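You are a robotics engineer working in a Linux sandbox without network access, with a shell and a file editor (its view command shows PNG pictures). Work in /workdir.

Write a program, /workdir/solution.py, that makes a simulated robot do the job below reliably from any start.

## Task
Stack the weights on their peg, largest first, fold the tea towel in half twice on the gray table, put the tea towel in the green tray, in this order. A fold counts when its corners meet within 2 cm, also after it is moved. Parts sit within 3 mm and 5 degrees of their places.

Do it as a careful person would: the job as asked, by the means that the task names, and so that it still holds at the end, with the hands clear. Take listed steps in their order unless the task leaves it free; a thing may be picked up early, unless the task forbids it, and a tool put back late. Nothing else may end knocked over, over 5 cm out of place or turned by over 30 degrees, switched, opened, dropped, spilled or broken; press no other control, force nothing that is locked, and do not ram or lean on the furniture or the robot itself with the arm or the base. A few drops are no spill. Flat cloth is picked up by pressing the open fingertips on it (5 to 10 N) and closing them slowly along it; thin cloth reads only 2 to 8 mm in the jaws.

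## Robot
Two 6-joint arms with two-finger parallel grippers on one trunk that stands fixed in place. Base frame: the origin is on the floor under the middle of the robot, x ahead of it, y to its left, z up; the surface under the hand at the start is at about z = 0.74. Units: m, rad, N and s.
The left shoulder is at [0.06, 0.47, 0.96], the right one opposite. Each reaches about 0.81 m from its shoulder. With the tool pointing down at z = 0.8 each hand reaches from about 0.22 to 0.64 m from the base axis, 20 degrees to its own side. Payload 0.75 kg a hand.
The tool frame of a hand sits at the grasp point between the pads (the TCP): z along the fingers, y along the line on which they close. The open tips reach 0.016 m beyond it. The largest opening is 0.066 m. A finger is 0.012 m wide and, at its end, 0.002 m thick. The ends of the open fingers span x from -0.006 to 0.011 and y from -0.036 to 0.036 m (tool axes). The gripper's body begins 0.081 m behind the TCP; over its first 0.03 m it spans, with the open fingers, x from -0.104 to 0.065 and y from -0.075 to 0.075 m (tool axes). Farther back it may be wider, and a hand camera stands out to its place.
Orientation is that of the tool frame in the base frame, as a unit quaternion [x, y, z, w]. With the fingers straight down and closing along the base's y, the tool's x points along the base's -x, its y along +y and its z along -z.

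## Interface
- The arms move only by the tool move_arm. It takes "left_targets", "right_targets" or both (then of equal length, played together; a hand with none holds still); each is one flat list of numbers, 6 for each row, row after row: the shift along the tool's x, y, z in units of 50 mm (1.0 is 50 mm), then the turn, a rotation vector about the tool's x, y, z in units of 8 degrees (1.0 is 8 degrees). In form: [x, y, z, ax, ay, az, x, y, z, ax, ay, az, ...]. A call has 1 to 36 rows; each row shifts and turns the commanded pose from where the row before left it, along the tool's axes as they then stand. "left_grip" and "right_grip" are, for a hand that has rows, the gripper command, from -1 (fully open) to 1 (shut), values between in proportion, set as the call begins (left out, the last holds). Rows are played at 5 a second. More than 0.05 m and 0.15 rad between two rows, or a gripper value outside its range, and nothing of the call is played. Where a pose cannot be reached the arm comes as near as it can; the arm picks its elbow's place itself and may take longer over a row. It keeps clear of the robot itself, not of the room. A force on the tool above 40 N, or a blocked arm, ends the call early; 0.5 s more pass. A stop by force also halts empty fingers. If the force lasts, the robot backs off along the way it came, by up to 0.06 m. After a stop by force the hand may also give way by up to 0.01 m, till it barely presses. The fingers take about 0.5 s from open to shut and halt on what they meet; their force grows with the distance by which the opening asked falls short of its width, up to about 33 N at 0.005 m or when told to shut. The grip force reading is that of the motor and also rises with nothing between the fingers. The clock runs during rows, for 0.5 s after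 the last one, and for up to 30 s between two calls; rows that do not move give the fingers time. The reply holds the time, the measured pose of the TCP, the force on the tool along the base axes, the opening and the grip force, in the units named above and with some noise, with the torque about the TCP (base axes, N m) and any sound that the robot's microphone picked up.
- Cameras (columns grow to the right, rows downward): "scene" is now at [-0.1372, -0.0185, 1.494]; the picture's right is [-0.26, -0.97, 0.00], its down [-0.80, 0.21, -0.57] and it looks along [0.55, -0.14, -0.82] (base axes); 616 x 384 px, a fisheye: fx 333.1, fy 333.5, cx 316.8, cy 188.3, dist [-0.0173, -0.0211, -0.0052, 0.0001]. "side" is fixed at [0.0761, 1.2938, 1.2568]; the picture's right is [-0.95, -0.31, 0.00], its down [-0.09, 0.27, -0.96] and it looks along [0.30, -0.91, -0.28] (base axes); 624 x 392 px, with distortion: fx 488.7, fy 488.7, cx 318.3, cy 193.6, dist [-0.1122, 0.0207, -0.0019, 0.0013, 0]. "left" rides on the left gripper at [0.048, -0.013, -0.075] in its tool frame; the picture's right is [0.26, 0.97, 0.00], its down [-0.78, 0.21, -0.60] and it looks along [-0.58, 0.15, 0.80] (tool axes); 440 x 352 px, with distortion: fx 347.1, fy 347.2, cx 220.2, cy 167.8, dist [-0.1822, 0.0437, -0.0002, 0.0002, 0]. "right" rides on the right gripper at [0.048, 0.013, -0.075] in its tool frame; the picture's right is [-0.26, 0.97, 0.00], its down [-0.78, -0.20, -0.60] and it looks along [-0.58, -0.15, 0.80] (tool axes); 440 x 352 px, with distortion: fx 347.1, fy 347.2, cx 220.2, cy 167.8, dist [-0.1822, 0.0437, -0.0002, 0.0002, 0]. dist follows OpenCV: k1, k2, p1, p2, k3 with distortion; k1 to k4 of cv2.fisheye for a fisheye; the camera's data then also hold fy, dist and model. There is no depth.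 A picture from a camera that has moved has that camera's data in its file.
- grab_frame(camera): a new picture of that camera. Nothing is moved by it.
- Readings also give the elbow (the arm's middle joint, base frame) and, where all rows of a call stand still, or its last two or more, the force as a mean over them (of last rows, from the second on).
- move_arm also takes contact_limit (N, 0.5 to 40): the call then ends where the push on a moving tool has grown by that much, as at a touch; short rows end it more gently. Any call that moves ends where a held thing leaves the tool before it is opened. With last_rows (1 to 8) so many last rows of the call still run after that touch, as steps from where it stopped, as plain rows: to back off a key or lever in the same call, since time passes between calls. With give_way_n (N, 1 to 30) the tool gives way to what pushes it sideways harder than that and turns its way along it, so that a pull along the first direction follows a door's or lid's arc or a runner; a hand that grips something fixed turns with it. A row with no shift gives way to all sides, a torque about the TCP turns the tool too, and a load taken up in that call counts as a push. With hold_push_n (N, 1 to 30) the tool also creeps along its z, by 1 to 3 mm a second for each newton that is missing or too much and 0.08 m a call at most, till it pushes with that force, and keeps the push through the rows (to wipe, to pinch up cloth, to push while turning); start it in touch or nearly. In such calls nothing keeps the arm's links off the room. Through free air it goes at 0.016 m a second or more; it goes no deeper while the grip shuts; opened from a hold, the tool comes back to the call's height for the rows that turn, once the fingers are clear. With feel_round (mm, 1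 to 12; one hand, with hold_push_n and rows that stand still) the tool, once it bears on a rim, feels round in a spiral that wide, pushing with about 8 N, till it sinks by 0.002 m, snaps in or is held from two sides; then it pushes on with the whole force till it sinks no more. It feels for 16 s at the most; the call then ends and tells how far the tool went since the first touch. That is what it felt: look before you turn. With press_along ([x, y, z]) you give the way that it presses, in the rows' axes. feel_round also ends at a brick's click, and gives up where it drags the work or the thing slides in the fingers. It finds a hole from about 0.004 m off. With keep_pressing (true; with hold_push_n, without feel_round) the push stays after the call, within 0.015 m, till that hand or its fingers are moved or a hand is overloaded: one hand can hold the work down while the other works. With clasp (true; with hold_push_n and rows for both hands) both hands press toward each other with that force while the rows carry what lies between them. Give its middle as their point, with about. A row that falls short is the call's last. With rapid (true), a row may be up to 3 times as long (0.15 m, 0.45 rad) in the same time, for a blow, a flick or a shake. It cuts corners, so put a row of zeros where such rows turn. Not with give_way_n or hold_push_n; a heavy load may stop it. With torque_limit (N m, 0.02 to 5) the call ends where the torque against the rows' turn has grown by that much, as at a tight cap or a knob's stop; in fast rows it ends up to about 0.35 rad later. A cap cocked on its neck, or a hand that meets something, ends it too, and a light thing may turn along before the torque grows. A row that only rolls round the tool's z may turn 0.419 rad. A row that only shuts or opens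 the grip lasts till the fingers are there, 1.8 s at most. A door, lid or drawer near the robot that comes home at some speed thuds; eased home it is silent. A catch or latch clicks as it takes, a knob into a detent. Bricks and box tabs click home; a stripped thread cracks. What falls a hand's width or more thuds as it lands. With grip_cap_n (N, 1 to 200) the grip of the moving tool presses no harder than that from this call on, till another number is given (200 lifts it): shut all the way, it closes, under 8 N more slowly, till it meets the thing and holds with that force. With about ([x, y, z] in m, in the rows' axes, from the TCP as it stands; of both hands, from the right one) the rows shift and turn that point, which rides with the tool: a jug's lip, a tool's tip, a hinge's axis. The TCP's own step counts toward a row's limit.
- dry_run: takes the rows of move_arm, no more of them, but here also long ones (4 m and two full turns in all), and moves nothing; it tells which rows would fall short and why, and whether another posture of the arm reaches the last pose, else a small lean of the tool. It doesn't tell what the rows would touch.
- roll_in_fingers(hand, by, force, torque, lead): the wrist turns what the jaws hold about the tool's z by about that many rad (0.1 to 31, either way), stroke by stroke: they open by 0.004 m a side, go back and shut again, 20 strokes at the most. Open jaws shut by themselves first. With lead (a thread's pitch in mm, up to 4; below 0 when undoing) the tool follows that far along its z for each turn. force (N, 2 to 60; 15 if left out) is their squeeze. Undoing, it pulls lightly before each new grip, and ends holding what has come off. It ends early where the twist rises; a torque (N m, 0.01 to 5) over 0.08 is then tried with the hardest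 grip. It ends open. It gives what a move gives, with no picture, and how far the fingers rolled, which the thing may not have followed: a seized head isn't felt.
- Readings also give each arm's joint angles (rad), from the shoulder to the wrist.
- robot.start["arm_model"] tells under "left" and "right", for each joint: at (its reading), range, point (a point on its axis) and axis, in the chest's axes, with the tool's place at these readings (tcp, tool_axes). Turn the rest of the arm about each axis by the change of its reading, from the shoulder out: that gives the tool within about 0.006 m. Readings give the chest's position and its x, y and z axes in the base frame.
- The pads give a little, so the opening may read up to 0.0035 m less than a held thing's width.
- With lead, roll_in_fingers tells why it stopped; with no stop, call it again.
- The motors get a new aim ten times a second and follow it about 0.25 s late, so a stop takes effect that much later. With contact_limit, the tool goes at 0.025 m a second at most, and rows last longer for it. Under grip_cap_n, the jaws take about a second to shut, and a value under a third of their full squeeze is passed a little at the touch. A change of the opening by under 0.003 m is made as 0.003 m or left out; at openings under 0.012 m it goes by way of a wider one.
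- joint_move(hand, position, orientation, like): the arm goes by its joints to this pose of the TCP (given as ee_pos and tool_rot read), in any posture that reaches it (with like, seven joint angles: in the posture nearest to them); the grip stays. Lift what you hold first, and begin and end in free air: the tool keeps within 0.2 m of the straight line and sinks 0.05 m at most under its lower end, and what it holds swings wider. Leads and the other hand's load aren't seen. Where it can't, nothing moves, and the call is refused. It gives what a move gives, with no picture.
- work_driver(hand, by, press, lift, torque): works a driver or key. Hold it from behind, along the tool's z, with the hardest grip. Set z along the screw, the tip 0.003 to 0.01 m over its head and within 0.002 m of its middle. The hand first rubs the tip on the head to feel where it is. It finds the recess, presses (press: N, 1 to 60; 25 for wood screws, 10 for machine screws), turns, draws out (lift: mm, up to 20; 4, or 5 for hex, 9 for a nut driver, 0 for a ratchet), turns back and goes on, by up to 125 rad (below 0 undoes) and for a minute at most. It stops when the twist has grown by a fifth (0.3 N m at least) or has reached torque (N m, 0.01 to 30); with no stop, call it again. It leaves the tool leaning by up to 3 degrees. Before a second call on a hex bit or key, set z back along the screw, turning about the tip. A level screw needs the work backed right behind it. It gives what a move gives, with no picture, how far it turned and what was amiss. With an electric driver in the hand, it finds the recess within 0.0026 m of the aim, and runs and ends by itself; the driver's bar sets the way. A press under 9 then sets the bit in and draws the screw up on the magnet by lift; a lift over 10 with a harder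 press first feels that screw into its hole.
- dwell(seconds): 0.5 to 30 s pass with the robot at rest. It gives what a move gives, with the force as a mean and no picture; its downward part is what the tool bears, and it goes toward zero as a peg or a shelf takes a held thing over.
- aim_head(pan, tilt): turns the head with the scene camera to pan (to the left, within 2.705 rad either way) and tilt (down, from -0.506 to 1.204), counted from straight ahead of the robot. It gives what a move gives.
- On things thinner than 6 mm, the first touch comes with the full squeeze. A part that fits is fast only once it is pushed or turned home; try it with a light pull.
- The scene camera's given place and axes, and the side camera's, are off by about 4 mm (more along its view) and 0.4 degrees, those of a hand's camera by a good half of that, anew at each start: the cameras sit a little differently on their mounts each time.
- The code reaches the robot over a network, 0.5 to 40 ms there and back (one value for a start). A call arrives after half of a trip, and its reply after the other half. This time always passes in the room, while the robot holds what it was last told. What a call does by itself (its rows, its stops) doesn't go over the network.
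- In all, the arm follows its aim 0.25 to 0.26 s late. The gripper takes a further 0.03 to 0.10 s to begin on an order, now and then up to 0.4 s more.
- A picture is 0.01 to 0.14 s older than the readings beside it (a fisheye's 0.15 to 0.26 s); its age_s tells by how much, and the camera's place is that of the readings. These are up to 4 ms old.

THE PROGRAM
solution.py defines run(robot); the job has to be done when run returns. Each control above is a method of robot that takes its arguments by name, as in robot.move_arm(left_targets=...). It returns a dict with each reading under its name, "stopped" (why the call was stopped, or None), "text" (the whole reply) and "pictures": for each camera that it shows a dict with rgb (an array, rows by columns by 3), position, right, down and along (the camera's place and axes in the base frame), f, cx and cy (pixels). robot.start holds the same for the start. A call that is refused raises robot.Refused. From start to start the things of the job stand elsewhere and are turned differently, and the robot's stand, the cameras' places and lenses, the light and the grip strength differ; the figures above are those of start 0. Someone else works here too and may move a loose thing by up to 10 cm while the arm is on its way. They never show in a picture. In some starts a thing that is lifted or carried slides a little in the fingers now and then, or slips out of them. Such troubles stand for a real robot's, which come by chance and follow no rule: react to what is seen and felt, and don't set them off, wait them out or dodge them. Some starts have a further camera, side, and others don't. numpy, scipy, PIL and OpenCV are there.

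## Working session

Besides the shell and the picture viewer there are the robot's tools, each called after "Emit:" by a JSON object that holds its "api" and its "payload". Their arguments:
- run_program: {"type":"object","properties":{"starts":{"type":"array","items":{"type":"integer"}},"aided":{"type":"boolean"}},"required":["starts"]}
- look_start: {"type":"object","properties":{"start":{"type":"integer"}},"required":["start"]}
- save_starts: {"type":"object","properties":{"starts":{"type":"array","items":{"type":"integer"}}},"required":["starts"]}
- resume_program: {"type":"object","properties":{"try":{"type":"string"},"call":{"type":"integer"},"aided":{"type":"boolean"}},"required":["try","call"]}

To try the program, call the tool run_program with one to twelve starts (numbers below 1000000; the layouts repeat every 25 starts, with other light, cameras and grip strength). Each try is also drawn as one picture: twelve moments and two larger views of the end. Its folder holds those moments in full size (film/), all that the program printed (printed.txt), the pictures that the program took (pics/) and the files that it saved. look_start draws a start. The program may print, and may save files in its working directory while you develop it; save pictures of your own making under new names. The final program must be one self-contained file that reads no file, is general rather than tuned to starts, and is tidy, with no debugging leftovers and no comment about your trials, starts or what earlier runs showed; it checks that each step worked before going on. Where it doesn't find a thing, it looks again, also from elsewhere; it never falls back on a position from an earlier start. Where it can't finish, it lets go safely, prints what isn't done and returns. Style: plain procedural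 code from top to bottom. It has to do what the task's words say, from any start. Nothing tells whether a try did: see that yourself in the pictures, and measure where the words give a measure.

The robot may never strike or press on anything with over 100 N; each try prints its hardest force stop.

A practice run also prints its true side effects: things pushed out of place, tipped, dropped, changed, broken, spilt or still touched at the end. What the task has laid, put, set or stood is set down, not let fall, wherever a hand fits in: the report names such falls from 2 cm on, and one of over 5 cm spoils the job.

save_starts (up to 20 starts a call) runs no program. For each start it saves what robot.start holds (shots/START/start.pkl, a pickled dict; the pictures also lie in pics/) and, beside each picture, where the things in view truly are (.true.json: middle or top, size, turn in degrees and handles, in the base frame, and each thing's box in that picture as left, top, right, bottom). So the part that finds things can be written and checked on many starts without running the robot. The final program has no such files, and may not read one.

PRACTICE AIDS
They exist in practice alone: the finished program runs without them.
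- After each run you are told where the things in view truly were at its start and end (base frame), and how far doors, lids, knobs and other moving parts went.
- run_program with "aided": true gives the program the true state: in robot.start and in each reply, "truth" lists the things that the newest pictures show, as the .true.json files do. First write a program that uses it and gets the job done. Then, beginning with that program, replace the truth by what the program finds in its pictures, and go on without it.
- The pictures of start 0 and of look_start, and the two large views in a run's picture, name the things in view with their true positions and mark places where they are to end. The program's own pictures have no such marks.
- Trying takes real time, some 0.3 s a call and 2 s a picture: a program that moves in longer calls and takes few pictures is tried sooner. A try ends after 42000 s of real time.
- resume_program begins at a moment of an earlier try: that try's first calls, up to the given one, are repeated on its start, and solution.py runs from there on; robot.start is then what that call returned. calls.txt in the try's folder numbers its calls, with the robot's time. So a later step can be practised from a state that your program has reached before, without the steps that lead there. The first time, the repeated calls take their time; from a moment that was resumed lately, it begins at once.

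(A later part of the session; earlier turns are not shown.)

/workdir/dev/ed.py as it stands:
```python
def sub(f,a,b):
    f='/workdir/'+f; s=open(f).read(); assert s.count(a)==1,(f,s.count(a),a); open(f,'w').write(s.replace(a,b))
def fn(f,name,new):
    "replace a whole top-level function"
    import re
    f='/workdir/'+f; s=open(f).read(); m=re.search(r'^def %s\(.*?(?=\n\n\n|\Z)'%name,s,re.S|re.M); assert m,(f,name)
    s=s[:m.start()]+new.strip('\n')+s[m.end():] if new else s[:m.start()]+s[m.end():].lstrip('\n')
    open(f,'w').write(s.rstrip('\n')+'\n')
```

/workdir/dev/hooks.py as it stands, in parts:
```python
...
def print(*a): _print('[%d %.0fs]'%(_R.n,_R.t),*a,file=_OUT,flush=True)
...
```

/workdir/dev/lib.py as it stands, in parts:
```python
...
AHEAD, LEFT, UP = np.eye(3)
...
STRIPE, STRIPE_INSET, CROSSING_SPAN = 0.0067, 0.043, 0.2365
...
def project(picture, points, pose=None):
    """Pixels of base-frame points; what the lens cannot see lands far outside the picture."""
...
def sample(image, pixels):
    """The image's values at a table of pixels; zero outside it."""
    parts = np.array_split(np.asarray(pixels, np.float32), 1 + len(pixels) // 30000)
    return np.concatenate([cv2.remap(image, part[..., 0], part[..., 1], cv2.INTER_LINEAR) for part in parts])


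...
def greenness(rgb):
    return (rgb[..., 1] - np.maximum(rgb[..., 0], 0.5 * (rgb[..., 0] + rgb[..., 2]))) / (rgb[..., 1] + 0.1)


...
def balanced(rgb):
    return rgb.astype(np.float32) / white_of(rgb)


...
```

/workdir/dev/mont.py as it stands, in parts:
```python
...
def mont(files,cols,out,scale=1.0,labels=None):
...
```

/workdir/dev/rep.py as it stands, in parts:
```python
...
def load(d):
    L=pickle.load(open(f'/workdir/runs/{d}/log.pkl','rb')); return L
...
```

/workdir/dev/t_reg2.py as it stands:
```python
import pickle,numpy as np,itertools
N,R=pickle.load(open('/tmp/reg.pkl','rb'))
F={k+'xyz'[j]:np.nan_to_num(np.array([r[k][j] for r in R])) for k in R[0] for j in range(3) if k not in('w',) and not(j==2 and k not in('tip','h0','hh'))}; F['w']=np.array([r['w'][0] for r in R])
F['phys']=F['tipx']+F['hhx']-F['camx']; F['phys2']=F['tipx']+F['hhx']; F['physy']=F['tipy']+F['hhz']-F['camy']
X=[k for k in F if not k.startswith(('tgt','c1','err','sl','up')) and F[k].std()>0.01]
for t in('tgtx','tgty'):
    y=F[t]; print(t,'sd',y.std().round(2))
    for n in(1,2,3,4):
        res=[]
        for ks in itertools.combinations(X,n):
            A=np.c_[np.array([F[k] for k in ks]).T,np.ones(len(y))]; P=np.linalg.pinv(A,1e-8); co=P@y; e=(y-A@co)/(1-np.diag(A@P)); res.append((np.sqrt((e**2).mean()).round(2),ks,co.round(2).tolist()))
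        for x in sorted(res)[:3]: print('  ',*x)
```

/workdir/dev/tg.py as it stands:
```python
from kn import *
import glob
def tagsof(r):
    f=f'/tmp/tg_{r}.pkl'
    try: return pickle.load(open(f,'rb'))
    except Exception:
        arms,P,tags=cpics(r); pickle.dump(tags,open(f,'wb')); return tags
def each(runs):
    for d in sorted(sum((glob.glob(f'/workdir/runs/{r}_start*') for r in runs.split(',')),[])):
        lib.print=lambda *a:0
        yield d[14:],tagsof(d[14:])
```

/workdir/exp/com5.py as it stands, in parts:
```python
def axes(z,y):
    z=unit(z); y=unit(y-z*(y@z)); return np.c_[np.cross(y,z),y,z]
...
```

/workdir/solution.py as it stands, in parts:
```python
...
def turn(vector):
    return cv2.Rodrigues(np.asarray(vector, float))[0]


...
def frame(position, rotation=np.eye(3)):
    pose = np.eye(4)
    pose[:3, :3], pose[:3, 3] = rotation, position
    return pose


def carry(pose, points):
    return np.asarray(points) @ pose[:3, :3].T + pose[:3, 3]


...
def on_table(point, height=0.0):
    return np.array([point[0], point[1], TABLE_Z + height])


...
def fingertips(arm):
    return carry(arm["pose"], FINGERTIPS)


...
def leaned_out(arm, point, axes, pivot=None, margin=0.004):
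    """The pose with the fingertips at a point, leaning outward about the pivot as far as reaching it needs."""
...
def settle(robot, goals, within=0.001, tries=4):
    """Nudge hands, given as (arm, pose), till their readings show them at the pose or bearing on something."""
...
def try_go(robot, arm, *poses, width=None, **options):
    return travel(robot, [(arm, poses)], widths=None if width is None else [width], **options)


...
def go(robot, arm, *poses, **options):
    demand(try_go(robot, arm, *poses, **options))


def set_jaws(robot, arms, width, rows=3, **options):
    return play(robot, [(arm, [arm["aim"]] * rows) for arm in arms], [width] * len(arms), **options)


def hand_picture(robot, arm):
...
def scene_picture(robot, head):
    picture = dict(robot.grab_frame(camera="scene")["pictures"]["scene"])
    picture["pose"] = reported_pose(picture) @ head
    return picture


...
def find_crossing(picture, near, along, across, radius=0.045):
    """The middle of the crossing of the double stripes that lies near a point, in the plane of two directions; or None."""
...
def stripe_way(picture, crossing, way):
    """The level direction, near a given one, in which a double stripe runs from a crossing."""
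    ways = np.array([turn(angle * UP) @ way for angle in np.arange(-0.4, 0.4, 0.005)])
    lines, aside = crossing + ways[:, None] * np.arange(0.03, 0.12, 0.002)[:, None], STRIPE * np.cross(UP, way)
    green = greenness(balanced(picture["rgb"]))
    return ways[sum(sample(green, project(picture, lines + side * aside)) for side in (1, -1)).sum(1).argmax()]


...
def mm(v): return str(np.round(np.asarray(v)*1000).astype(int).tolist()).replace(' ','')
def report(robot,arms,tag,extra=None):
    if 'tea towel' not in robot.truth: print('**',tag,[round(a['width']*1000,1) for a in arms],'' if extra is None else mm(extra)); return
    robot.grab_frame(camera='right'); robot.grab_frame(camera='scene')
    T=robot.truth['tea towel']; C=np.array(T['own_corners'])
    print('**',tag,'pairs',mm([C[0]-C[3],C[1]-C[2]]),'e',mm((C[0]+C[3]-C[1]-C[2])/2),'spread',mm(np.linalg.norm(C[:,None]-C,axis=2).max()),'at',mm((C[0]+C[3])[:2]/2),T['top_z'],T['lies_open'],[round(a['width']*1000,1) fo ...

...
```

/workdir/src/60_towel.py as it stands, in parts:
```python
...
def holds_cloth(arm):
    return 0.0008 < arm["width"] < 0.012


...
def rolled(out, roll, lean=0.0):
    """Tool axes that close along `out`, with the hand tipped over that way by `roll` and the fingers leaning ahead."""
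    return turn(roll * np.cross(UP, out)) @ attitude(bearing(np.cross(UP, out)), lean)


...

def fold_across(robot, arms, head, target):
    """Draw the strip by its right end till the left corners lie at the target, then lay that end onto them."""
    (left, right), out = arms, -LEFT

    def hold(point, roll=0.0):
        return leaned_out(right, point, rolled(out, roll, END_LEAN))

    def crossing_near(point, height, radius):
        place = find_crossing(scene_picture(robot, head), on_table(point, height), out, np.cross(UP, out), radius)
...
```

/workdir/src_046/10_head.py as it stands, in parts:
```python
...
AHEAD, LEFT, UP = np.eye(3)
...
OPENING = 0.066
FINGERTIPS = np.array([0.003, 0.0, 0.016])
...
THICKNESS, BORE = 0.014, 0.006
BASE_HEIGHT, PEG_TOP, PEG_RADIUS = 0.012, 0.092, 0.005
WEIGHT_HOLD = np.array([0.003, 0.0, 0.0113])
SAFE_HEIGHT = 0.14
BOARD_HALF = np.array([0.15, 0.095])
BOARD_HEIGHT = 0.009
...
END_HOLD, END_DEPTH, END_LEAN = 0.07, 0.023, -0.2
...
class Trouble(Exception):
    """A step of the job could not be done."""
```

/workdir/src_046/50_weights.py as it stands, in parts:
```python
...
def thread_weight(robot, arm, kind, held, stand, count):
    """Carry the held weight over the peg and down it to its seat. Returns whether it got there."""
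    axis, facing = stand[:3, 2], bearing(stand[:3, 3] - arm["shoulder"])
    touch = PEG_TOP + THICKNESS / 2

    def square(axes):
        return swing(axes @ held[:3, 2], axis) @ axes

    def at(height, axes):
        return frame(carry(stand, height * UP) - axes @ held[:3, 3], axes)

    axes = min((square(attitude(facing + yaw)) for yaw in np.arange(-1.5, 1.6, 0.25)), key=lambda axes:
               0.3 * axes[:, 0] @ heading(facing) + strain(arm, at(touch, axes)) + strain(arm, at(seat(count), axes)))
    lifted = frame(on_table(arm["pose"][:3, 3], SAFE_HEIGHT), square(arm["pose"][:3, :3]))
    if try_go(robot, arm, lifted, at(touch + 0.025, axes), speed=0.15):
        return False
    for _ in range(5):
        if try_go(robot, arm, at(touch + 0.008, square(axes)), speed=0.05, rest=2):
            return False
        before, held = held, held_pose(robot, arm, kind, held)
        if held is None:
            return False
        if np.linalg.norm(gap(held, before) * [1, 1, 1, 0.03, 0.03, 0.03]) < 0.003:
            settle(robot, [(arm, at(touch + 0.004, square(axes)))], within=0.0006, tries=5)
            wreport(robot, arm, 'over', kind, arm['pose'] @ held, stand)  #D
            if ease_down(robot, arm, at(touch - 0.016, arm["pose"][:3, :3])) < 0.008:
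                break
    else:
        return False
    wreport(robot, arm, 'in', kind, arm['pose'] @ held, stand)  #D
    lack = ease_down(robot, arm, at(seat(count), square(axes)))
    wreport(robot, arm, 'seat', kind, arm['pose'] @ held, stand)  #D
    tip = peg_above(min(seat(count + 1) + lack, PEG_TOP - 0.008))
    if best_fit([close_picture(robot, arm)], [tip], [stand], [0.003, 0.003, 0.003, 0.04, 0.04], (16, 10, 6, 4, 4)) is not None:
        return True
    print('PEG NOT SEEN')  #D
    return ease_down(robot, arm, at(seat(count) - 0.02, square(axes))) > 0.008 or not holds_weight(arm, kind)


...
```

```bash
cd /workdir/dev && cat > t_reg3.py <<'E'
from tg import *
import re
N,R=pickle.load(open('/tmp/reg.pkl','rb')); TT=dict(each(sys.argv[1])); ims=[]
def stripe_end(p,c,out):
    s=np.arange(.02,.062,.0005); line=c-s[:,None]*out; a=STRIPE*np.cross(UP,out); g=greenness(balanced(p['rgb']))
    v=np.max([sample(g,project(p,(line+k*a)[None]))[0] for k in np.linspace(-1.6,1.6,9)],axis=0)
    return .02+.0005*(v>.5*np.median(v[:24])).sum(), np.median(v[:24])
for n,f in zip(N,R):
    T=TT[n]; out=f['out']/100; ac=np.cross(UP,out); c=f['pos']/1000+(f['cam'][0]*ac-f['cam'][1]*out)/1000
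    e0,v0=stripe_end(T['half']['left'],c,out); e1,v1=stripe_end(T['down']['left'],c,out); f['e']=np.array([e0,e1-e0,0])*1000
    print(n[:3],n[9:],'tgt',f['tgt'][:2].round(1),'phys %.1f'%(f['tip'][0]+f['hh'][0]-f['cam'][0]),'end %.1f slide %.1f true %.1f'%(e0*1000,(e1-e0)*1000,f['sld'][1]),'%.2f %.2f'%(v0,v1))
    g=c+np.arange(-.06,.06,.001)[None,:,None]*out+np.arange(.06,-.06,-.001)[:,None,None]*ac
    ims.append(sample(bgr(T['down']['left']),project(T['down']['left'],g)))
pickle.dump((N,R),open('/tmp/reg.pkl','wb')); mont(ims,9,'/workdir/view/a.png',1.2,[n[9:] for n in N])
E
python3 t_reg3.py 037,045,047; sed -i 's/^F={/R=[r for n,r in zip(N,R) if n!="047_start169"]\nF={/' t_reg2.py; python3 t_reg2.py
```

```text
037 52 tgt [ 3.1 -4.8] phys 0.7 end 44.5 slide 0.0 true 1.1 0.39 0.38
037 54 tgt [ 1.3 -3.6] phys -1.6 end 43.5 slide 0.0 true -1.0 0.42 0.40
037 56 tgt [-0.7 -2.4] phys -0.5 end 44.0 slide -3.0 true -3.1 0.39 0.38
037 68 tgt [ 1.8 -2.6] phys -0.3 end 44.0 slide -8.0 true -5.4 0.41 0.39
037 69 tgt [-1.1 -7.9] phys 0.9 end 45.0 slide -0.5 true 0.0 0.41 0.39
037 71 tgt [ 1.8 -4.6] phys 4.1 end 45.0 slide 0.5 true 1.0 0.41 0.36
037 72 tgt [ 3.5 -5.8] phys 1.7 end 45.0 slide -1.0 true -1.0 0.39 0.40
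037 84 tgt [-3.9 -4.1] phys -1.2 end 44.0 slide 0.5 true 0.9 0.40 0.40
037 90 tgt [ 1. -8.] phys 0.7 end 43.5 slide 0.0 true 1.0 0.39 0.38
045 100 tgt [ 6.5 -0.7] phys 7.3 end 44.0 slide -1.0 true -2.0 0.40 0.39
045 102 tgt [-3.7 -6.7] phys -3.4 end 43.0 slide 5.0 true 4.0 0.40 0.38
045 105 tgt [ 3.5 -5.8] phys 6.0 end 45.5 slide 3.5 true 1.9 0.42 0.38
045 108 tgt [  8.8 -10.1] phys 4.4 end 43.5 slide 3.5 true 4.0 0.41 0.38
045 109 tgt [ 1.  -5.1] phys 2.7 end 44.5 slide -1.5 true -1.0 0.40 0.40
045 110 tgt [-2.9 -5.3] phys -4.4 end 43.5 slide -2.0 true -0.1 0.38 0.37
045 113 tgt [ 6.1 -4.2] phys 1.5 end 44.0 slide 0.0 true -0.9 0.41 0.37
045 114 tgt [ 5.5 -5.1] phys 4.7 end 44.0 slide -1.5 true -2.0 0.42 0.40
045 115 tgt [ 1.7 -7.6] phys 3.6 end 44.5 slide 3.5 true 4.0 0.41 0.39
045 117 tgt [ 5.2 -3.9] phys 2.1 end 44.5 slide -4.5 true -4.1 0.41 0.38
045 121 tgt [ 6.3 -5.3] phys 6.0 end 45.0 slide 1.5 true 2.0 0.41 0.39
045 123 tgt [ 7.5 -5.3] phys 8.3 end 44.5 slide 0.5 true 0.0 0.39 0.39
047 126 tgt [ 6.7 -5.3] phys 3.5 end 45.0 slide 0.0 true 0.0 0.42 0.40
047 144 tgt [ 2.7 -5.2] phys 3.1 end 44.0 slide 1.0 true 1.0 0.42 0.38
047 149 tgt [ 6.1 -3.7] phys 3.7 end 44.5 slide -0.5 true 0.0 0.40 0.38
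047 151 tgt [ 2.3 -8.5] phys 2.6 end 44.5 slide 0.0 true 0.0 0.40 0.38
047 156 tgt [-1.  -9.9] phys -3.6 end 42.5 slide 1.0 true 1.7 0.39 0.39
047 158 tgt [ 4.7 -8.2] phys 0.5 end 45.0 slide 3.0 true 3.0 0.41 0.40
047 159 tgt [-2.2 -7.3] phys -1.0 end 44.5 slide 0.5 true 1.0 0.39 0.37
047 161 tgt [ 1.4 -8. ] phys 3.5 end 45.0 slide 4.5 true 5.0 0.41 0.38
047 165 tgt [ 0.4 -4.5] phys 2.6 end 44.5 slide 4.0 true 5.0 0.40 0.39
047 169 tgt [ 1.9 -8.7] phys 10.3 end 44.5 slide 3.5 true 3.9 0.40 0.36
047 173 tgt [  4.6 -10.4] phys 6.8 end 45.0 slide 7.0 true 7.0 0.40 0.39
047 174 tgt [ 5.5 -7.9] phys 4.7 end 43.5 slide 3.0 true 2.0 0.41 0.40
tgtx sd 3.33
   2.25 ('phys',) [0.82, 0.83]
   2.48 ('phys2',) [0.92, 0.94]
   2.87 ('hhx',) [0.77, 23.55]
   1.92 ('tipz', 'phys') [-0.84, 1.03, 8.71]
   2.19 ('h0y', 'phys') [4.73, 0.89, 0.93]
   2.21 ('ey', 'phys') [-0.2, 0.86, 0.84]
   1.8 ('tipz', 'h0y', 'phys') [-0.86, 5.08, 1.11, 9.01]
   1.85 ('tipz', 'h0x', 'phys') [-0.86, -0.29, 1.11, 9.0]
   1.95 ('tipz', 'camx', 'phys') [-0.84, 0.03, 1.03, 8.71]
   1.75 ('tipz', 'h0z', 'hhz', 'phys') [-0.69, -0.92, 0.82, 1.01, 20.78]
   1.77 ('tipx', 'tipz', 'h0y', 'phys') [-0.54, -0.67, 8.74, 1.25, 22.76]
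   1.8 ('tipz', 'h0y', 'phys', 'physy') [-0.85, 6.76, 1.01, 0.31, 14.62]
tgty sd 2.29
   1.91 ('ey',) [-0.49, -5.59]
   2.3 ('camy',) [-0.51, -6.36]
   2.38 ('h0x',) [0.27, -6.06]
   1.9 ('ey', 'physy') [-0.5, 0.24, -1.46]
   1.91 ('camy', 'ey') [-0.37, -0.46, -5.95]
   1.92 ('posx', 'ey') [0.01, -0.49, -9.97]
   1.84 ('posx', 'ey', 'physy') [0.02, -0.51, 0.3, -7.27]
   1.89 ('camy', 'posx', 'ey') [-0.41, 0.02, -0.46, -11.36]
   1.89 ('posy', 'ey', 'physy') [-0.01, -0.51, 0.28, -1.49]
   1.85 ('tipx', 'posx', 'ey', 'physy') [0.35, 0.02, -0.64, 0.37, -16.25]
   1.86 ('hhx', 'posx', 'ey', 'physy') [-0.08, 0.02, -0.52, 0.35, -7.83]
   1.87 ('tipx', 'tipy', 'ey', 'physy') [0.52, 0.18, -0.76, 0.34, -14.51]
```

View /workdir/view/a.png

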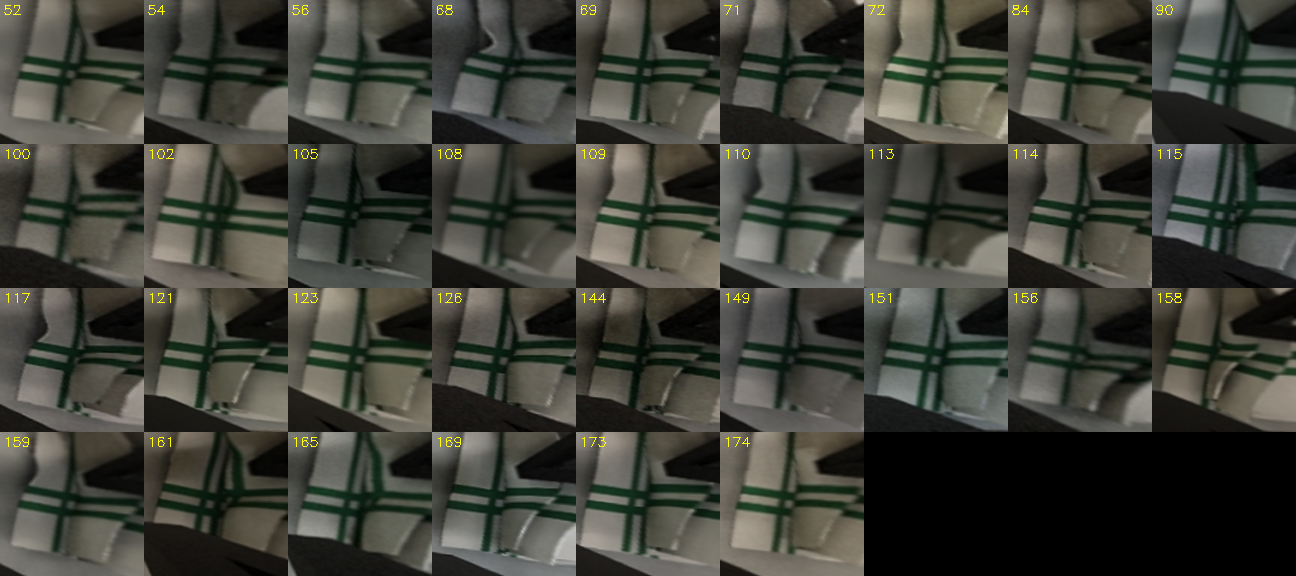

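```bash
cd /workdir && cat > /tmp/e2.py <<'E'
import sys; sys.path.insert(0,'/workdir/dev')
from ed import *
f='src/60_towel.py'
fn(f,'fold_across','''
def end_offset(picture, arm, across, before, radius):
    """How far the crossing on the held end of the strip is from its usual place under the fingertips."""
    usual = fingertips(arm) - 0.0275 * across - 0.017 * UP
    place = find_crossing(picture, usual + before, UP, across, radius)
    return before if place is None else place - usual


def fold_across(robot, arms, head, target):
    """Draw the strip by its right end till the left corners lie at the target, then lay that end onto them."""
    (left, right), out, offset = arms, -LEFT, np.zeros(3)

    def hold(point, roll=0.0):
        return leaned_out(right, point, rolled(out, roll, END_LEAN))

    def crossing_near(point, height, radius):
        place = find_crossing(scene_picture(robot, head), on_table(point, height), out, np.cross(UP, out), radius)
        if place is None:
            place = find_crossing(hand_picture(robot, left), on_table(point, height), out, np.cross(UP, out), radius)
        return place

    def over(point, way, height):
        aside = offset @ across
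        return hold(on_table(point + (0.0315 - aside) * across + (way - 0.6 * aside + 0.9 * offset[2]) * out, height))

    top = on_table(target + END_HOLD * AHEAD + 0.28 * out, 0.24)
    go(robot, right, hold(on_table(fingertips(right) + 0.04 * LEFT + 0.05 * AHEAD, 0.14), 0.9), hold(top, 0.2), speed=0.1)
    for _ in range(4):
        lower = crossing_near(target + 0.04 * AHEAD + 0.02 * out, 0.003, 0.07)
        if lower is None or not holds_cloth(right):
            raise Trouble("lost the towel while drawing it into place")
        lack = (target + 0.034 * out - lower) @ out
        report(robot, arms, 'up')  #D
        if lack < 0.006:
            break
        top = top + lack * out
        go(robot, right, hold(top, 0.2), speed=0.1)
    out = stripe_way(scene_picture(robot, head), lower, out)
    across = np.cross(UP, out)
    go(robot, right, over(lower, 0.203, 0.205), over(lower, 0.143, 0.15), speed=0.1)
    offset = end_offset(hand_picture(robot, left), right, across, offset, 0.02)
    print('out', mm(out), 'held', mm(offset))  #D
    go(robot, right, over(lower, 0.193, 0.195), over(lower, 0.133, 0.15), over(lower, 0.073, 0.09), speed=0.1, rest=2)
    picture = hand_picture(robot, left)
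    report(robot, arms, 'half')  #D
    offset, moved = end_offset(picture, right, across, offset, 0.007), crossing_near(lower, 0.003, 0.02)
    lower = lower if moved is None else moved
    aim = find_crossing(picture, lower, out, across, 0.006)
    print('aim', aim is not None and mm(aim - lower), mm(offset))  #D
    aim = lower if aim is None else aim
    go(robot, right, over(aim, 0.019, 0.035), over(aim, 0.005, 0.019), speed=0.06)
    settle(robot, [(right, over(aim, 0.005, 0.019))], within=0.0015, tries=3)
    hand_picture(robot, arms[0])  #D
    report(robot, arms, 'down', [fingertips(right) - carry(over(aim, 0.005, 0.019), FINGERTIPS), right['force'] / 1000])  #D
    set_jaws(robot, [right], OPENING, rows=1)
    go(robot, right, over(aim, 0.005, 0.07), over(aim, 0.1, 0.15), speed=0.1)
    report(robot, arms, 'fold2')  #D
    upper = crossing_near(lower, 0.007, 0.035)
    if upper is None or np.linalg.norm((upper - lower)[:2]) > 0.02:
        raise Trouble("the towel's corners do not meet")
    return upper, out
''')
f='src/50_weights.py'
sub(f,'''    touch = PEG_TOP + THICKNESS / 2

    def square''','''    touch, aside = PEG_TOP + THICKNESS / 2, np.zeros(3)

    def square''')
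sub(f,'''        return frame(carry(stand, height * UP) - axes @ held[:3, 3], axes)
''','''        return frame(carry(stand, height * UP) - axes @ (held[:3, 3] + aside) + LEAN_ALLOWANCE * (axes[:, 2] + axis), axes)
''')
sub(f,'''    for _ in range(5):
        if try_go(robot, arm, at(touch + 0.008''','''    for _ in range(6):
        if try_go(robot, arm, at(touch + 0.008''')
sub(f,''' < 0.008:
                break
    else:
        return False
''',''' < 0.008:
                break
            aside = turn(2.4 * UP) @ aside if aside.any() else 0.002 * AHEAD
    else:
        return False
''')
sub('src/10_head.py','SAFE_HEIGHT = 0.14\n','LEAN_ALLOWANCE = 0.006\nSAFE_HEIGHT = 0.14\n')
E
python3 /tmp/e2.py && python3 dev/build.py dev && python3 dev/build.py >/dev/null; cd dev && python3 t_fk2.py 037_start52 | tail -12; grep -c "_LOG" ../solution.py
```

```text
   t-in 49 82
   t-shut 53 85
   t-ready 70 107
   t-in 71 113
   t-shut 75 116
   t-ready 92 138
   t-in 93 144
   t-shut 97 147
   t-end 98 154
   t-down 100 163
   tray 103 169
the towel does not lie within the tray
5
```

Emit:
{"api": "run_program", "payload": {"starts": [150,152,153,154,155,157,160,162,190,156,184,183], "aided": true}}

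```text
start 150: the program ran to its end; ended at 490 s after 384 calls; force stops 0; side effects: none; picture: runs/048_start150/film.png
truly, at the start (base frame, m): peg stand middle [0.592, 0.283, 0.795], turned -162.0 degrees; blue pattern weight middle [0.38, 0.424, 0.756], turned 70.0 degrees; orange pattern weight middle [0.428, 0.293, 0.756], turned 91.0 degrees; purple pattern weight middle [0.286, 0.287, 0.754], turned -162.0 degrees; yellow pattern weight middle [0.531, 0.411, 0.756], turned -64.0 degrees; red pattern weight middle [0.619, 0.416, 0.747], turned -62.0 degrees; tea towel middle [0.482, -0.017, 0.741], its own corners [[0.321, 0.213, 0.741], [0.322, -0.23, 0.741], [0.637, -0.24, 0.742], [0.637, 0.203, 0.741]], 100% lying open; gray table top [0.632, -0.18, 0.74], turned 90.0 degrees; linen tray top [0.487, -0.432, 0.744], turned -101.0 degrees; weights board middle [0.442, 0.338, 0.744], turned 91.0 degrees
truly, at the end (base frame, m): peg stand middle [0.57, 0.282, 0.795], turned -162.0 degrees; blue pattern weight middle [0.57, 0.282, 0.768], turned 57.0 degrees; orange pattern weight middle [0.57, 0.282, 0.782], turned 89.0 degrees; purple pattern weight middle [0.57, 0.282, 0.796], turned -9.0 degrees; yellow pattern weight middle [0.57, 0.282, 0.81], turned -77.0 degrees; red pattern weight middle [0.569, 0.282, 0.824], turned -90.0 degrees; tea towel middle [0.49, -0.442, 0.75], its own corners [[0.433, -0.323, 0.746], [0.437, -0.33, 0.749], [0.433, -0.323, 0.751], [0.433, -0.332, 0.745]], 26% lying open; gray table top [0.632, -0.18, 0.74], turned 90.0 degrees; linen tray top [0.487, -0.432, 0.744], turned -101.0 degrees; green tray middle [0.487, -0.432, 0.755], turned -101.0 degrees

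start 152: the program ran to its end; ended at 515 s after 397 calls; force stops 0; side effects: none; picture: runs/048_start152/film.png
truly, at the start (base frame, m): peg stand middle [0.672, 0.369, 0.793], turned 82.0 degrees; blue pattern weight middle [0.34, 0.391, 0.753], turned 134.0 degrees; orange pattern weight middle [0.497, 0.255, 0.756], turned -150.0 degrees; purple pattern weight middle [0.423, 0.314, 0.756], turned -87.0 degrees; yellow pattern weight middle [0.49, 0.383, 0.756], turned 88.0 degrees; red pattern weight middle [0.546, 0.4, 0.756], turned 56.0 degrees; tea towel middle [0.557, -0.019, 0.741], its own corners [[0.396, 0.211, 0.741], [0.397, -0.232, 0.741], [0.712, -0.242, 0.742], [0.712, 0.201, 0.741]], 100% lying open; gray table top [0.682, -0.18, 0.74], turned 90.0 degrees; linen tray top [0.644, -0.425, 0.744], turned -99.0 degrees; weights board middle [0.503, 0.338, 0.744], turned 88.0 degrees
truly, at the end (base frame, m): peg stand middle [0.631, 0.368, 0.795], turned 77.0 degrees; blue pattern weight middle [0.63, 0.368, 0.768], turned -78.0 degrees; orange pattern weight middle [0.632, 0.368, 0.782], turned -146.0 degrees; purple pattern weight middle [0.63, 0.368, 0.796], turned -74.0 degrees; yellow pattern weight middle [0.63, 0.368, 0.81], turned 90.0 degrees; red pattern weight middle [0.63, 0.369, 0.824], turned 54.0 degrees; tea towel middle [0.654, -0.42, 0.749], its own corners [[0.588, -0.303, 0.745], [0.594, -0.31, 0.749], [0.589, -0.305, 0.751], [0.587, -0.319, 0.745]], 26% lying open; gray table top [0.682, -0.18, 0.74], turned 90.0 degrees; linen tray top [0.644, -0.425, 0.744], turned -99.0 degrees

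start 153: the program ran to its end; ended at 436 s after 348 calls; force stops 0; side effects: none; picture: runs/048_start153/film.png
truly, at the start (base frame, m): peg stand middle [0.63, 0.335, 0.794], turned -138.0 degrees; blue pattern weight middle [0.366, 0.374, 0.756], turned 94.0 degrees; orange pattern weight middle [0.479, 0.32, 0.756], turned -124.0 degrees; purple pattern weight middle [0.404, 0.264, 0.756], turned 148.0 degrees; yellow pattern weight middle [0.306, 0.295, 0.752], turned -94.0 degrees; red pattern weight middle [0.443, 0.414, 0.756], turned 167.0 degrees; tea towel middle [0.441, -0.005, 0.741], its own corners [[0.273, 0.22, 0.741], [0.288, -0.223, 0.741], [0.603, -0.223, 0.742], [0.589, 0.22, 0.741]], 100% lying open; gray table top [0.632, -0.18, 0.74], turned 90.0 degrees; linen tray top [0.568, -0.406, 0.744], turned -78.0 degrees; weights board middle [0.469, 0.336, 0.744], turned 94.0 degrees
truly, at the end (base frame, m): peg stand middle [0.599, 0.333, 0.795], turned -139.0 degrees; blue pattern weight middle [0.599, 0.334, 0.768], turned 80.0 degrees; orange pattern weight middle [0.599, 0.332, 0.782], turned -120.0 degrees; purple pattern weight middle [0.6, 0.333, 0.796], turned 165.0 degrees; yellow pattern weight middle [0.598, 0.333, 0.81], turned 57.0 degrees; red pattern weight middle [0.599, 0.333, 0.824], turned 162.0 degrees; tea towel middle [0.573, -0.401, 0.749], its own corners [[0.469, -0.317, 0.745], [0.476, -0.322, 0.749], [0.466, -0.328, 0.751], [0.472, -0.329, 0.745]], 26% lying open; gray table top [0.632, -0.18, 0.74], turned 90.0 degrees; linen tray top [0.568, -0.406, 0.744], turned -78.0 degrees

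start 154: the program ran to its end; ended at 422 s after 341 calls; force stops 0; side effects: none; picture: runs/048_start154/film.png
truly, at the start (base frame, m): peg stand middle [0.601, 0.235, 0.795], turned -173.0 degrees; blue pattern weight middle [0.33, 0.34, 0.756], turned 20.0 degrees; orange pattern weight middle [0.441, 0.261, 0.756], turned -120.0 degrees; purple pattern weight middle [0.333, 0.24, 0.756], turned 56.0 degrees; yellow pattern weight middle [0.521, 0.309, 0.756], turned -160.0 degrees; red pattern weight middle [0.606, 0.359, 0.756], turned 78.0 degrees; tea towel middle [0.482, -0.069, 0.741], its own corners [[0.319, 0.16, 0.741], [0.324, -0.283, 0.741], [0.639, -0.29, 0.742], [0.635, 0.152, 0.741]], 100% lying open; gray table top [0.632, -0.23, 0.74], turned 90.0 degrees; linen tray top [0.562, -0.475, 0.744], turned -83.0 degrees
truly, at the end (base frame, m): peg stand middle [0.602, 0.235, 0.795], turned -174.0 degrees; blue pattern weight middle [0.602, 0.235, 0.768], turned -25.0 degrees; orange pattern weight middle [0.602, 0.236, 0.782], turned -114.0 degrees; purple pattern weight middle [0.603, 0.235, 0.796], turned 85.0 degrees; yellow pattern weight middle [0.602, 0.235, 0.81], turned -166.0 degrees; red pattern weight middle [0.603, 0.235, 0.824], turned 67.0 degrees; tea towel middle [0.564, -0.476, 0.748], its own corners [[0.47, -0.376, 0.745], [0.477, -0.384, 0.749], [0.473, -0.386, 0.751], [0.472, -0.39, 0.745]], 27% lying open; gray table top [0.632, -0.23, 0.74], turned 90.0 degrees; linen tray top [0.562, -0.475, 0.744], turned -83.0 degrees; green tray middle [0.562, -0.475, 0.755], turned -83.0 degrees

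start 155: the program ran to its end; ended at 449 s after 360 calls; force stops 0; side effects: none; picture: runs/048_start155/film.png
truly, at the start (base frame, m): peg stand middle [0.636, 0.272, 0.795], turned -80.0 degrees; blue pattern weight middle [0.335, 0.278, 0.753], turned -98.0 degrees; orange pattern weight middle [0.522, 0.19, 0.754], turned 65.0 degrees; purple pattern weight middle [0.47, 0.297, 0.756], turned 168.0 degrees; yellow pattern weight middle [0.568, 0.359, 0.756], turned -22.0 degrees; red pattern weight middle [0.376, 0.191, 0.752], turned -35.0 degrees; tea towel middle [0.521, -0.053, 0.741], its own corners [[0.359, 0.177, 0.741], [0.362, -0.266, 0.741], [0.677, -0.275, 0.742], [0.675, 0.168, 0.741]], 100% lying open; gray table top [0.682, -0.23, 0.74], turned 90.0 degrees; linen tray top [0.599, -0.489, 0.744], turned -84.0 degrees; weights board middle [0.502, 0.295, 0.744], turned 90.0 degrees
truly, at the end (base frame, m): peg stand middle [0.634, 0.271, 0.795], turned -80.0 degrees; blue pattern weight middle [0.635, 0.271, 0.768], turned 26.0 degrees; orange pattern weight middle [0.634, 0.27, 0.782], turned 104.0 degrees; purple pattern weight middle [0.634, 0.271, 0.796], turned 154.0 degrees; yellow pattern weight middle [0.633, 0.271, 0.81], turned -47.0 degrees; red pattern weight middle [0.633, 0.271, 0.824], turned 15.0 degrees; tea towel middle [0.608, -0.501, 0.749], its own corners [[0.525, -0.398, 0.745], [0.531, -0.403, 0.749], [0.524, -0.397, 0.751], [0.524, -0.414, 0.745]], 27% lying open; gray table top [0.682, -0.23, 0.74], turned 90.0 degrees; linen tray top [0.599, -0.489, 0.744], turned -84.0 degrees

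start 157: the program ran to its end; ended at 491 s after 380 calls; force stops 0; side effects: none; picture: runs/048_start157/film.png
truly, at the start (base frame, m): peg stand middle [0.614, 0.397, 0.793], turned 98.0 degrees; blue pattern weight middle [0.425, 0.473, 0.756], turned -80.0 degrees; orange pattern weight middle [0.384, 0.398, 0.756], turned 10.0 degrees; purple pattern weight middle [0.352, 0.485, 0.756], turned -63.0 degrees; yellow pattern weight middle [0.486, 0.329, 0.752], turned 12.0 degrees; red pattern weight middle [0.546, 0.526, 0.756], turned 92.0 degrees; tea towel middle [0.471, 0.097, 0.741], its own corners [[0.309, 0.327, 0.741], [0.311, -0.117, 0.741], [0.627, -0.126, 0.742], [0.625, 0.317, 0.741]], 100% lying open; gray table top [0.632, -0.08, 0.74], turned 90.0 degrees; linen tray top [0.494, -0.308, 0.744], turned -109.0 degrees; weights board middle [0.447, 0.437, 0.744], turned 92.0 degrees
truly, at the end (base frame, m): peg stand middle [0.577, 0.392, 0.795], turned 99.0 degrees; blue pattern weight middle [0.576, 0.392, 0.768], turned -81.0 degrees; orange pattern weight middle [0.578, 0.391, 0.782], turned 14.0 degrees; purple pattern weight middle [0.578, 0.391, 0.796], turned -83.0 degrees; yellow pattern weight middle [0.577, 0.392, 0.81], turned -91.0 degrees; red pattern weight middle [0.577, 0.392, 0.824], turned 76.0 degrees; tea towel middle [0.332, 0.073, 0.745], its own corners [[0.281, 0.297, 0.742], [0.264, -0.07, 0.748], [0.253, -0.152, 0.741], [0.281, 0.29, 0.741]], 46% lying open; gray table top [0.632, -0.08, 0.74], turned 90.0 degrees; linen tray top [0.494, -0.308, 0.744], turned -109.0 degrees; weights board middle [0.447, 0.436, 0.744], turned 93.0 degrees

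start 160: the program ran to its end; ended at 511 s after 394 calls; force stops 0; side effects: none; picture: runs/048_start160/film.png
truly, at the start (base frame, m): peg stand middle [0.617, 0.24, 0.792], turned -57.0 degrees; blue pattern weight middle [0.453, 0.34, 0.756], turned 21.0 degrees; orange pattern weight middle [0.441, 0.24, 0.754], turned 91.0 degrees; purple pattern weight middle [0.294, 0.302, 0.754], turned 67.0 degrees; yellow pattern weight middle [0.615, 0.379, 0.752], turned -8.0 degrees; red pattern weight middle [0.538, 0.448, 0.753], turned -175.0 degrees; tea towel middle [0.471, -0.003, 0.741], its own corners [[0.309, 0.227, 0.741], [0.312, -0.216, 0.741], [0.627, -0.226, 0.742], [0.625, 0.218, 0.741]], 100% lying open; gray table top [0.632, -0.18, 0.74], turned 90.0 degrees; linen tray top [0.613, -0.431, 0.744], turned -102.0 degrees; weights board middle [0.451, 0.343, 0.744], turned 92.0 degrees
truly, at the end (base frame, m): peg stand middle [0.595, 0.269, 0.795], turned -58.0 degrees; blue pattern weight middle [0.595, 0.27, 0.768], turned 19.0 degrees; orange pattern weight middle [0.595, 0.269, 0.782], turned -23.0 degrees; purple pattern weight middle [0.595, 0.269, 0.796], turned -129.0 degrees; yellow pattern weight middle [0.596, 0.27, 0.81], turned -22.0 degrees; red pattern weight middle [0.595, 0.27, 0.824], turned -105.0 degrees; tea towel middle [0.623, -0.44, 0.748], its own corners [[0.589, -0.312, 0.746], [0.58, -0.317, 0.749], [0.572, -0.315, 0.751], [0.588, -0.324, 0.745]], 27% lying open; gray table top [0.632, -0.18, 0.74], turned 90.0 degrees; linen tray top [0.613, -0.431, 0.744], turned -102.0 degrees; weights board middle [0.451, 0.343, 0.744], turned 92.0 degrees

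start 162: the program ran to its end; ended at 444 s after 342 calls; force stops 0; side effects: none; picture: runs/048_start162/film.png
truly, at the start (base frame, m): peg stand middle [0.652, 0.342, 0.793], turned 28.0 degrees; blue pattern weight middle [0.345, 0.386, 0.756], turned -30.0 degrees; orange pattern weight middle [0.475, 0.317, 0.756], turned -153.0 degrees; purple pattern weight middle [0.536, 0.41, 0.756], turned -98.0 degrees; yellow pattern weight middle [0.332, 0.3, 0.755], turned -79.0 degrees; red pattern weight middle [0.411, 0.282, 0.752], turned 14.0 degrees; tea towel middle [0.521, 0.047, 0.741], its own corners [[0.359, 0.277, 0.741], [0.362, -0.166, 0.741], [0.677, -0.175, 0.742], [0.675, 0.268, 0.741]], 100% lying open; gray table top [0.682, -0.13, 0.74], turned 90.0 degrees; linen tray top [0.616, -0.373, 0.744], turned -103.0 degrees
truly, at the end (base frame, m): peg stand middle [0.617, 0.344, 0.795], turned 29.0 degrees; blue pattern weight middle [0.617, 0.344, 0.768], turned -69.0 degrees; orange pattern weight middle [0.617, 0.344, 0.782], turned -146.0 degrees; purple pattern weight middle [0.618, 0.344, 0.796], turned -85.0 degrees; yellow pattern weight middle [0.617, 0.344, 0.81], turned 69.0 degrees; red pattern weight middle [0.617, 0.343, 0.824], turned 71.0 degrees; tea towel middle [0.614, -0.37, 0.749], its own corners [[0.534, -0.261, 0.745], [0.542, -0.266, 0.748], [0.533, -0.267, 0.751], [0.533, -0.277, 0.745]], 26% lying open; gray table top [0.682, -0.13, 0.74], turned 90.0 degrees; linen tray top [0.616, -0.373, 0.744], turned -103.0 degrees; weights board middle [0.483, 0.393, 0.744], turned 92.0 degrees

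start 190: the program ran to its end; ended at 494 s after 385 calls; force stops 0; side effects: none; picture: runs/048_start190/film.png
truly, at the start (base frame, m): peg stand middle [0.54, 0.232, 0.793], turned 91.0 degrees; blue pattern weight middle [0.32, 0.392, 0.756], turned 89.0 degrees; orange pattern weight middle [0.369, 0.316, 0.756], turned 165.0 degrees; purple pattern weight middle [0.29, 0.321, 0.756], turned 108.0 degrees; yellow pattern weight middle [0.407, 0.429, 0.756], turned -141.0 degrees; red pattern weight middle [0.3, 0.257, 0.756], turned 171.0 degrees; tea towel middle [0.421, -0.003, 0.741], its own corners [[0.259, 0.227, 0.741], [0.262, -0.216, 0.741], [0.577, -0.226, 0.742], [0.575, 0.217, 0.741]], 100% lying open; gray table top [0.582, -0.18, 0.74], turned 90.0 degrees; linen tray top [0.437, -0.403, 0.744], turned -102.0 degrees; weights board middle [0.419, 0.344, 0.744], turned 89.0 degrees; green tray middle [0.437, -0.403, 0.755], turned -102.0 degrees
truly, at the end (base frame, m): peg stand middle [0.543, 0.274, 0.795], turned 91.0 degrees; blue pattern weight middle [0.542, 0.273, 0.768], turned 23.0 degrees; orange pattern weight middle [0.544, 0.273, 0.782], turned 170.0 degrees; purple pattern weight middle [0.542, 0.273, 0.796], turned -179.0 degrees; yellow pattern weight middle [0.543, 0.274, 0.81], turned -156.0 degrees; red pattern weight middle [0.543, 0.273, 0.824], turned -177.0 degrees; tea towel middle [0.435, -0.4, 0.748], its own corners [[0.372, -0.277, 0.745], [0.378, -0.289, 0.749], [0.373, -0.288, 0.751], [0.37, -0.291, 0.745]], 27% lying open; gray table top [0.582, -0.18, 0.74], turned 90.0 degrees; linen tray top [0.437, -0.403, 0.744], turned -102.0 degrees; green tray middle [0.437, -0.403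, 0.755], turned -102.0 degrees; weights board middle [0.419, 0.344, 0.744], turned 89.0 degrees

start 156: the program ran to its end; ended at 587 s after 448 calls; force stops 0; side effects: none; picture: runs/048_start156/film.png
truly, at the start (base frame, m): peg stand middle [0.615, 0.306, 0.792], turned -143.0 degrees; blue pattern weight middle [0.395, 0.423, 0.756], turned 66.0 degrees; orange pattern weight middle [0.461, 0.315, 0.756], turned -173.0 degrees; purple pattern weight middle [0.288, 0.399, 0.754], turned 76.0 degrees; yellow pattern weight middle [0.573, 0.448, 0.756], turned -101.0 degrees; red pattern weight middle [0.506, 0.416, 0.756], turned -159.0 degrees; tea towel middle [0.471, 0.047, 0.741], its own corners [[0.309, 0.277, 0.741], [0.312, -0.166, 0.741], [0.627, -0.176, 0.742], [0.625, 0.268, 0.741]], 100% lying open; gray table top [0.632, -0.13, 0.74], turned 90.0 degrees; linen tray top [0.578, -0.355, 0.744], turned -108.0 degrees; weights board middle [0.444, 0.391, 0.744], turned 91.0 degrees
truly, at the end (base frame, m): peg stand middle [0.579, 0.327, 0.795], turned -143.0 degrees; blue pattern weight middle [0.579, 0.327, 0.768], turned 35.0 degrees; orange pattern weight middle [0.579, 0.327, 0.782], turned 178.0 degrees; purple pattern weight middle [0.578, 0.328, 0.796], turned -53.0 degrees; yellow pattern weight middle [0.579, 0.327, 0.81], turned -114.0 degrees; red pattern weight middle [0.579, 0.327, 0.824], turned 175.0 degrees; tea towel middle [0.584, -0.358, 0.748], its own corners [[0.525, -0.237, 0.746], [0.529, -0.242, 0.749], [0.52, -0.243, 0.752], [0.527, -0.251, 0.745]], 27% lying open; gray table top [0.632, -0.13, 0.74], turned 90.0 degrees; linen tray top [0.578, -0.355, 0.744], turned -108.0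 degrees; weights board middle [0.444, 0.391, 0.744], turned 91.0 degrees

start 184: the program ran to its end; ended at 443 s after 357 calls; force stops 0; side effects: none; picture: runs/048_start184/film.png
truly, at the start (base frame, m): peg stand middle [0.317, 0.406, 0.795], turned -172.0 degrees; blue pattern weight middle [0.456, 0.31, 0.756], turned -177.0 degrees; orange pattern weight middle [0.614, 0.393, 0.753], turned 12.0 degrees; purple pattern weight middle [0.338, 0.278, 0.756], turned -174.0 degrees; yellow pattern weight middle [0.613, 0.316, 0.753], turned -90.0 degrees; red pattern weight middle [0.427, 0.252, 0.756], turned -97.0 degrees; tea towel middle [0.479, -0.013, 0.741], its own corners [[0.314, 0.214, 0.741], [0.323, -0.228, 0.741], [0.638, -0.233, 0.742], [0.63, 0.21, 0.741]], 100% lying open; gray table top [0.632, -0.18, 0.74], turned 90.0 degrees; linen tray top [0.591, -0.407, 0.744], turned -66.0 degrees; weights board middle [0.452, 0.345, 0.744], turned 90.0 degrees
truly, at the end (base frame, m): peg stand middle [0.328, 0.407, 0.795], turned -172.0 degrees; blue pattern weight middle [0.329, 0.407, 0.768], turned -154.0 degrees; orange pattern weight middle [0.328, 0.406, 0.782], turned -3.0 degrees; purple pattern weight middle [0.328, 0.407, 0.796], turned -148.0 degrees; yellow pattern weight middle [0.328, 0.406, 0.81], turned -82.0 degrees; red pattern weight middle [0.328, 0.406, 0.824], turned -85.0 degrees; tea towel middle [0.609, -0.41, 0.749], its own corners [[0.509, -0.325, 0.745], [0.505, -0.335, 0.749], [0.498, -0.33, 0.751], [0.512, -0.341, 0.745]], 27% lying open; gray table top [0.632, -0.18, 0.74], turned 90.0 degrees; linen tray top [0.591, -0.407, 0.744], turned -66.0 degrees; weights board middle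 [0.452, 0.345, 0.744], turned 90.0 degrees

start 183: the program ran to its end; ended at 543 s after 415 calls; force stops 0; side effects: none; picture: runs/048_start183/film.png
truly, at the start (base frame, m): peg stand middle [0.597, 0.278, 0.792], turned -97.0 degrees; blue pattern weight middle [0.297, 0.421, 0.755], turned 11.0 degrees; orange pattern weight middle [0.418, 0.283, 0.753], turned -77.0 degrees; purple pattern weight middle [0.289, 0.319, 0.753], turned -33.0 degrees; yellow pattern weight middle [0.443, 0.368, 0.756], turned 48.0 degrees; red pattern weight middle [0.541, 0.384, 0.756], turned -114.0 degrees; tea towel middle [0.471, 0.047, 0.741], its own corners [[0.309, 0.277, 0.741], [0.312, -0.166, 0.741], [0.627, -0.176, 0.742], [0.625, 0.267, 0.741]], 100% lying open; gray table top [0.632, -0.13, 0.74], turned 90.0 degrees; linen tray top [0.594, -0.373, 0.744], turned -68.0 degrees; weights board middle [0.452, 0.395, 0.744], turned 90.0 degrees
truly, at the end (base frame, m): peg stand middle [0.591, 0.319, 0.795], turned -98.0 degrees; blue pattern weight middle [0.592, 0.319, 0.768], turned -123.0 degrees; orange pattern weight middle [0.591, 0.318, 0.782], turned -17.0 degrees; purple pattern weight middle [0.591, 0.319, 0.796], turned 105.0 degrees; yellow pattern weight middle [0.591, 0.32, 0.81], turned 48.0 degrees; red pattern weight middle [0.591, 0.32, 0.824], turned -159.0 degrees; tea towel middle [0.605, -0.373, 0.749], its own corners [[0.492, -0.302, 0.745], [0.501, -0.304, 0.749], [0.494, -0.302, 0.751], [0.496, -0.317, 0.745]], 27% lying open; gray table top [0.632, -0.13, 0.74], turned 90.0 degrees; linen tray top [0.594, -0.373, 0.744], turned -68.0 degrees; weights board middle [0.452, 0.395, 0.744], turned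 90.0 degrees
```

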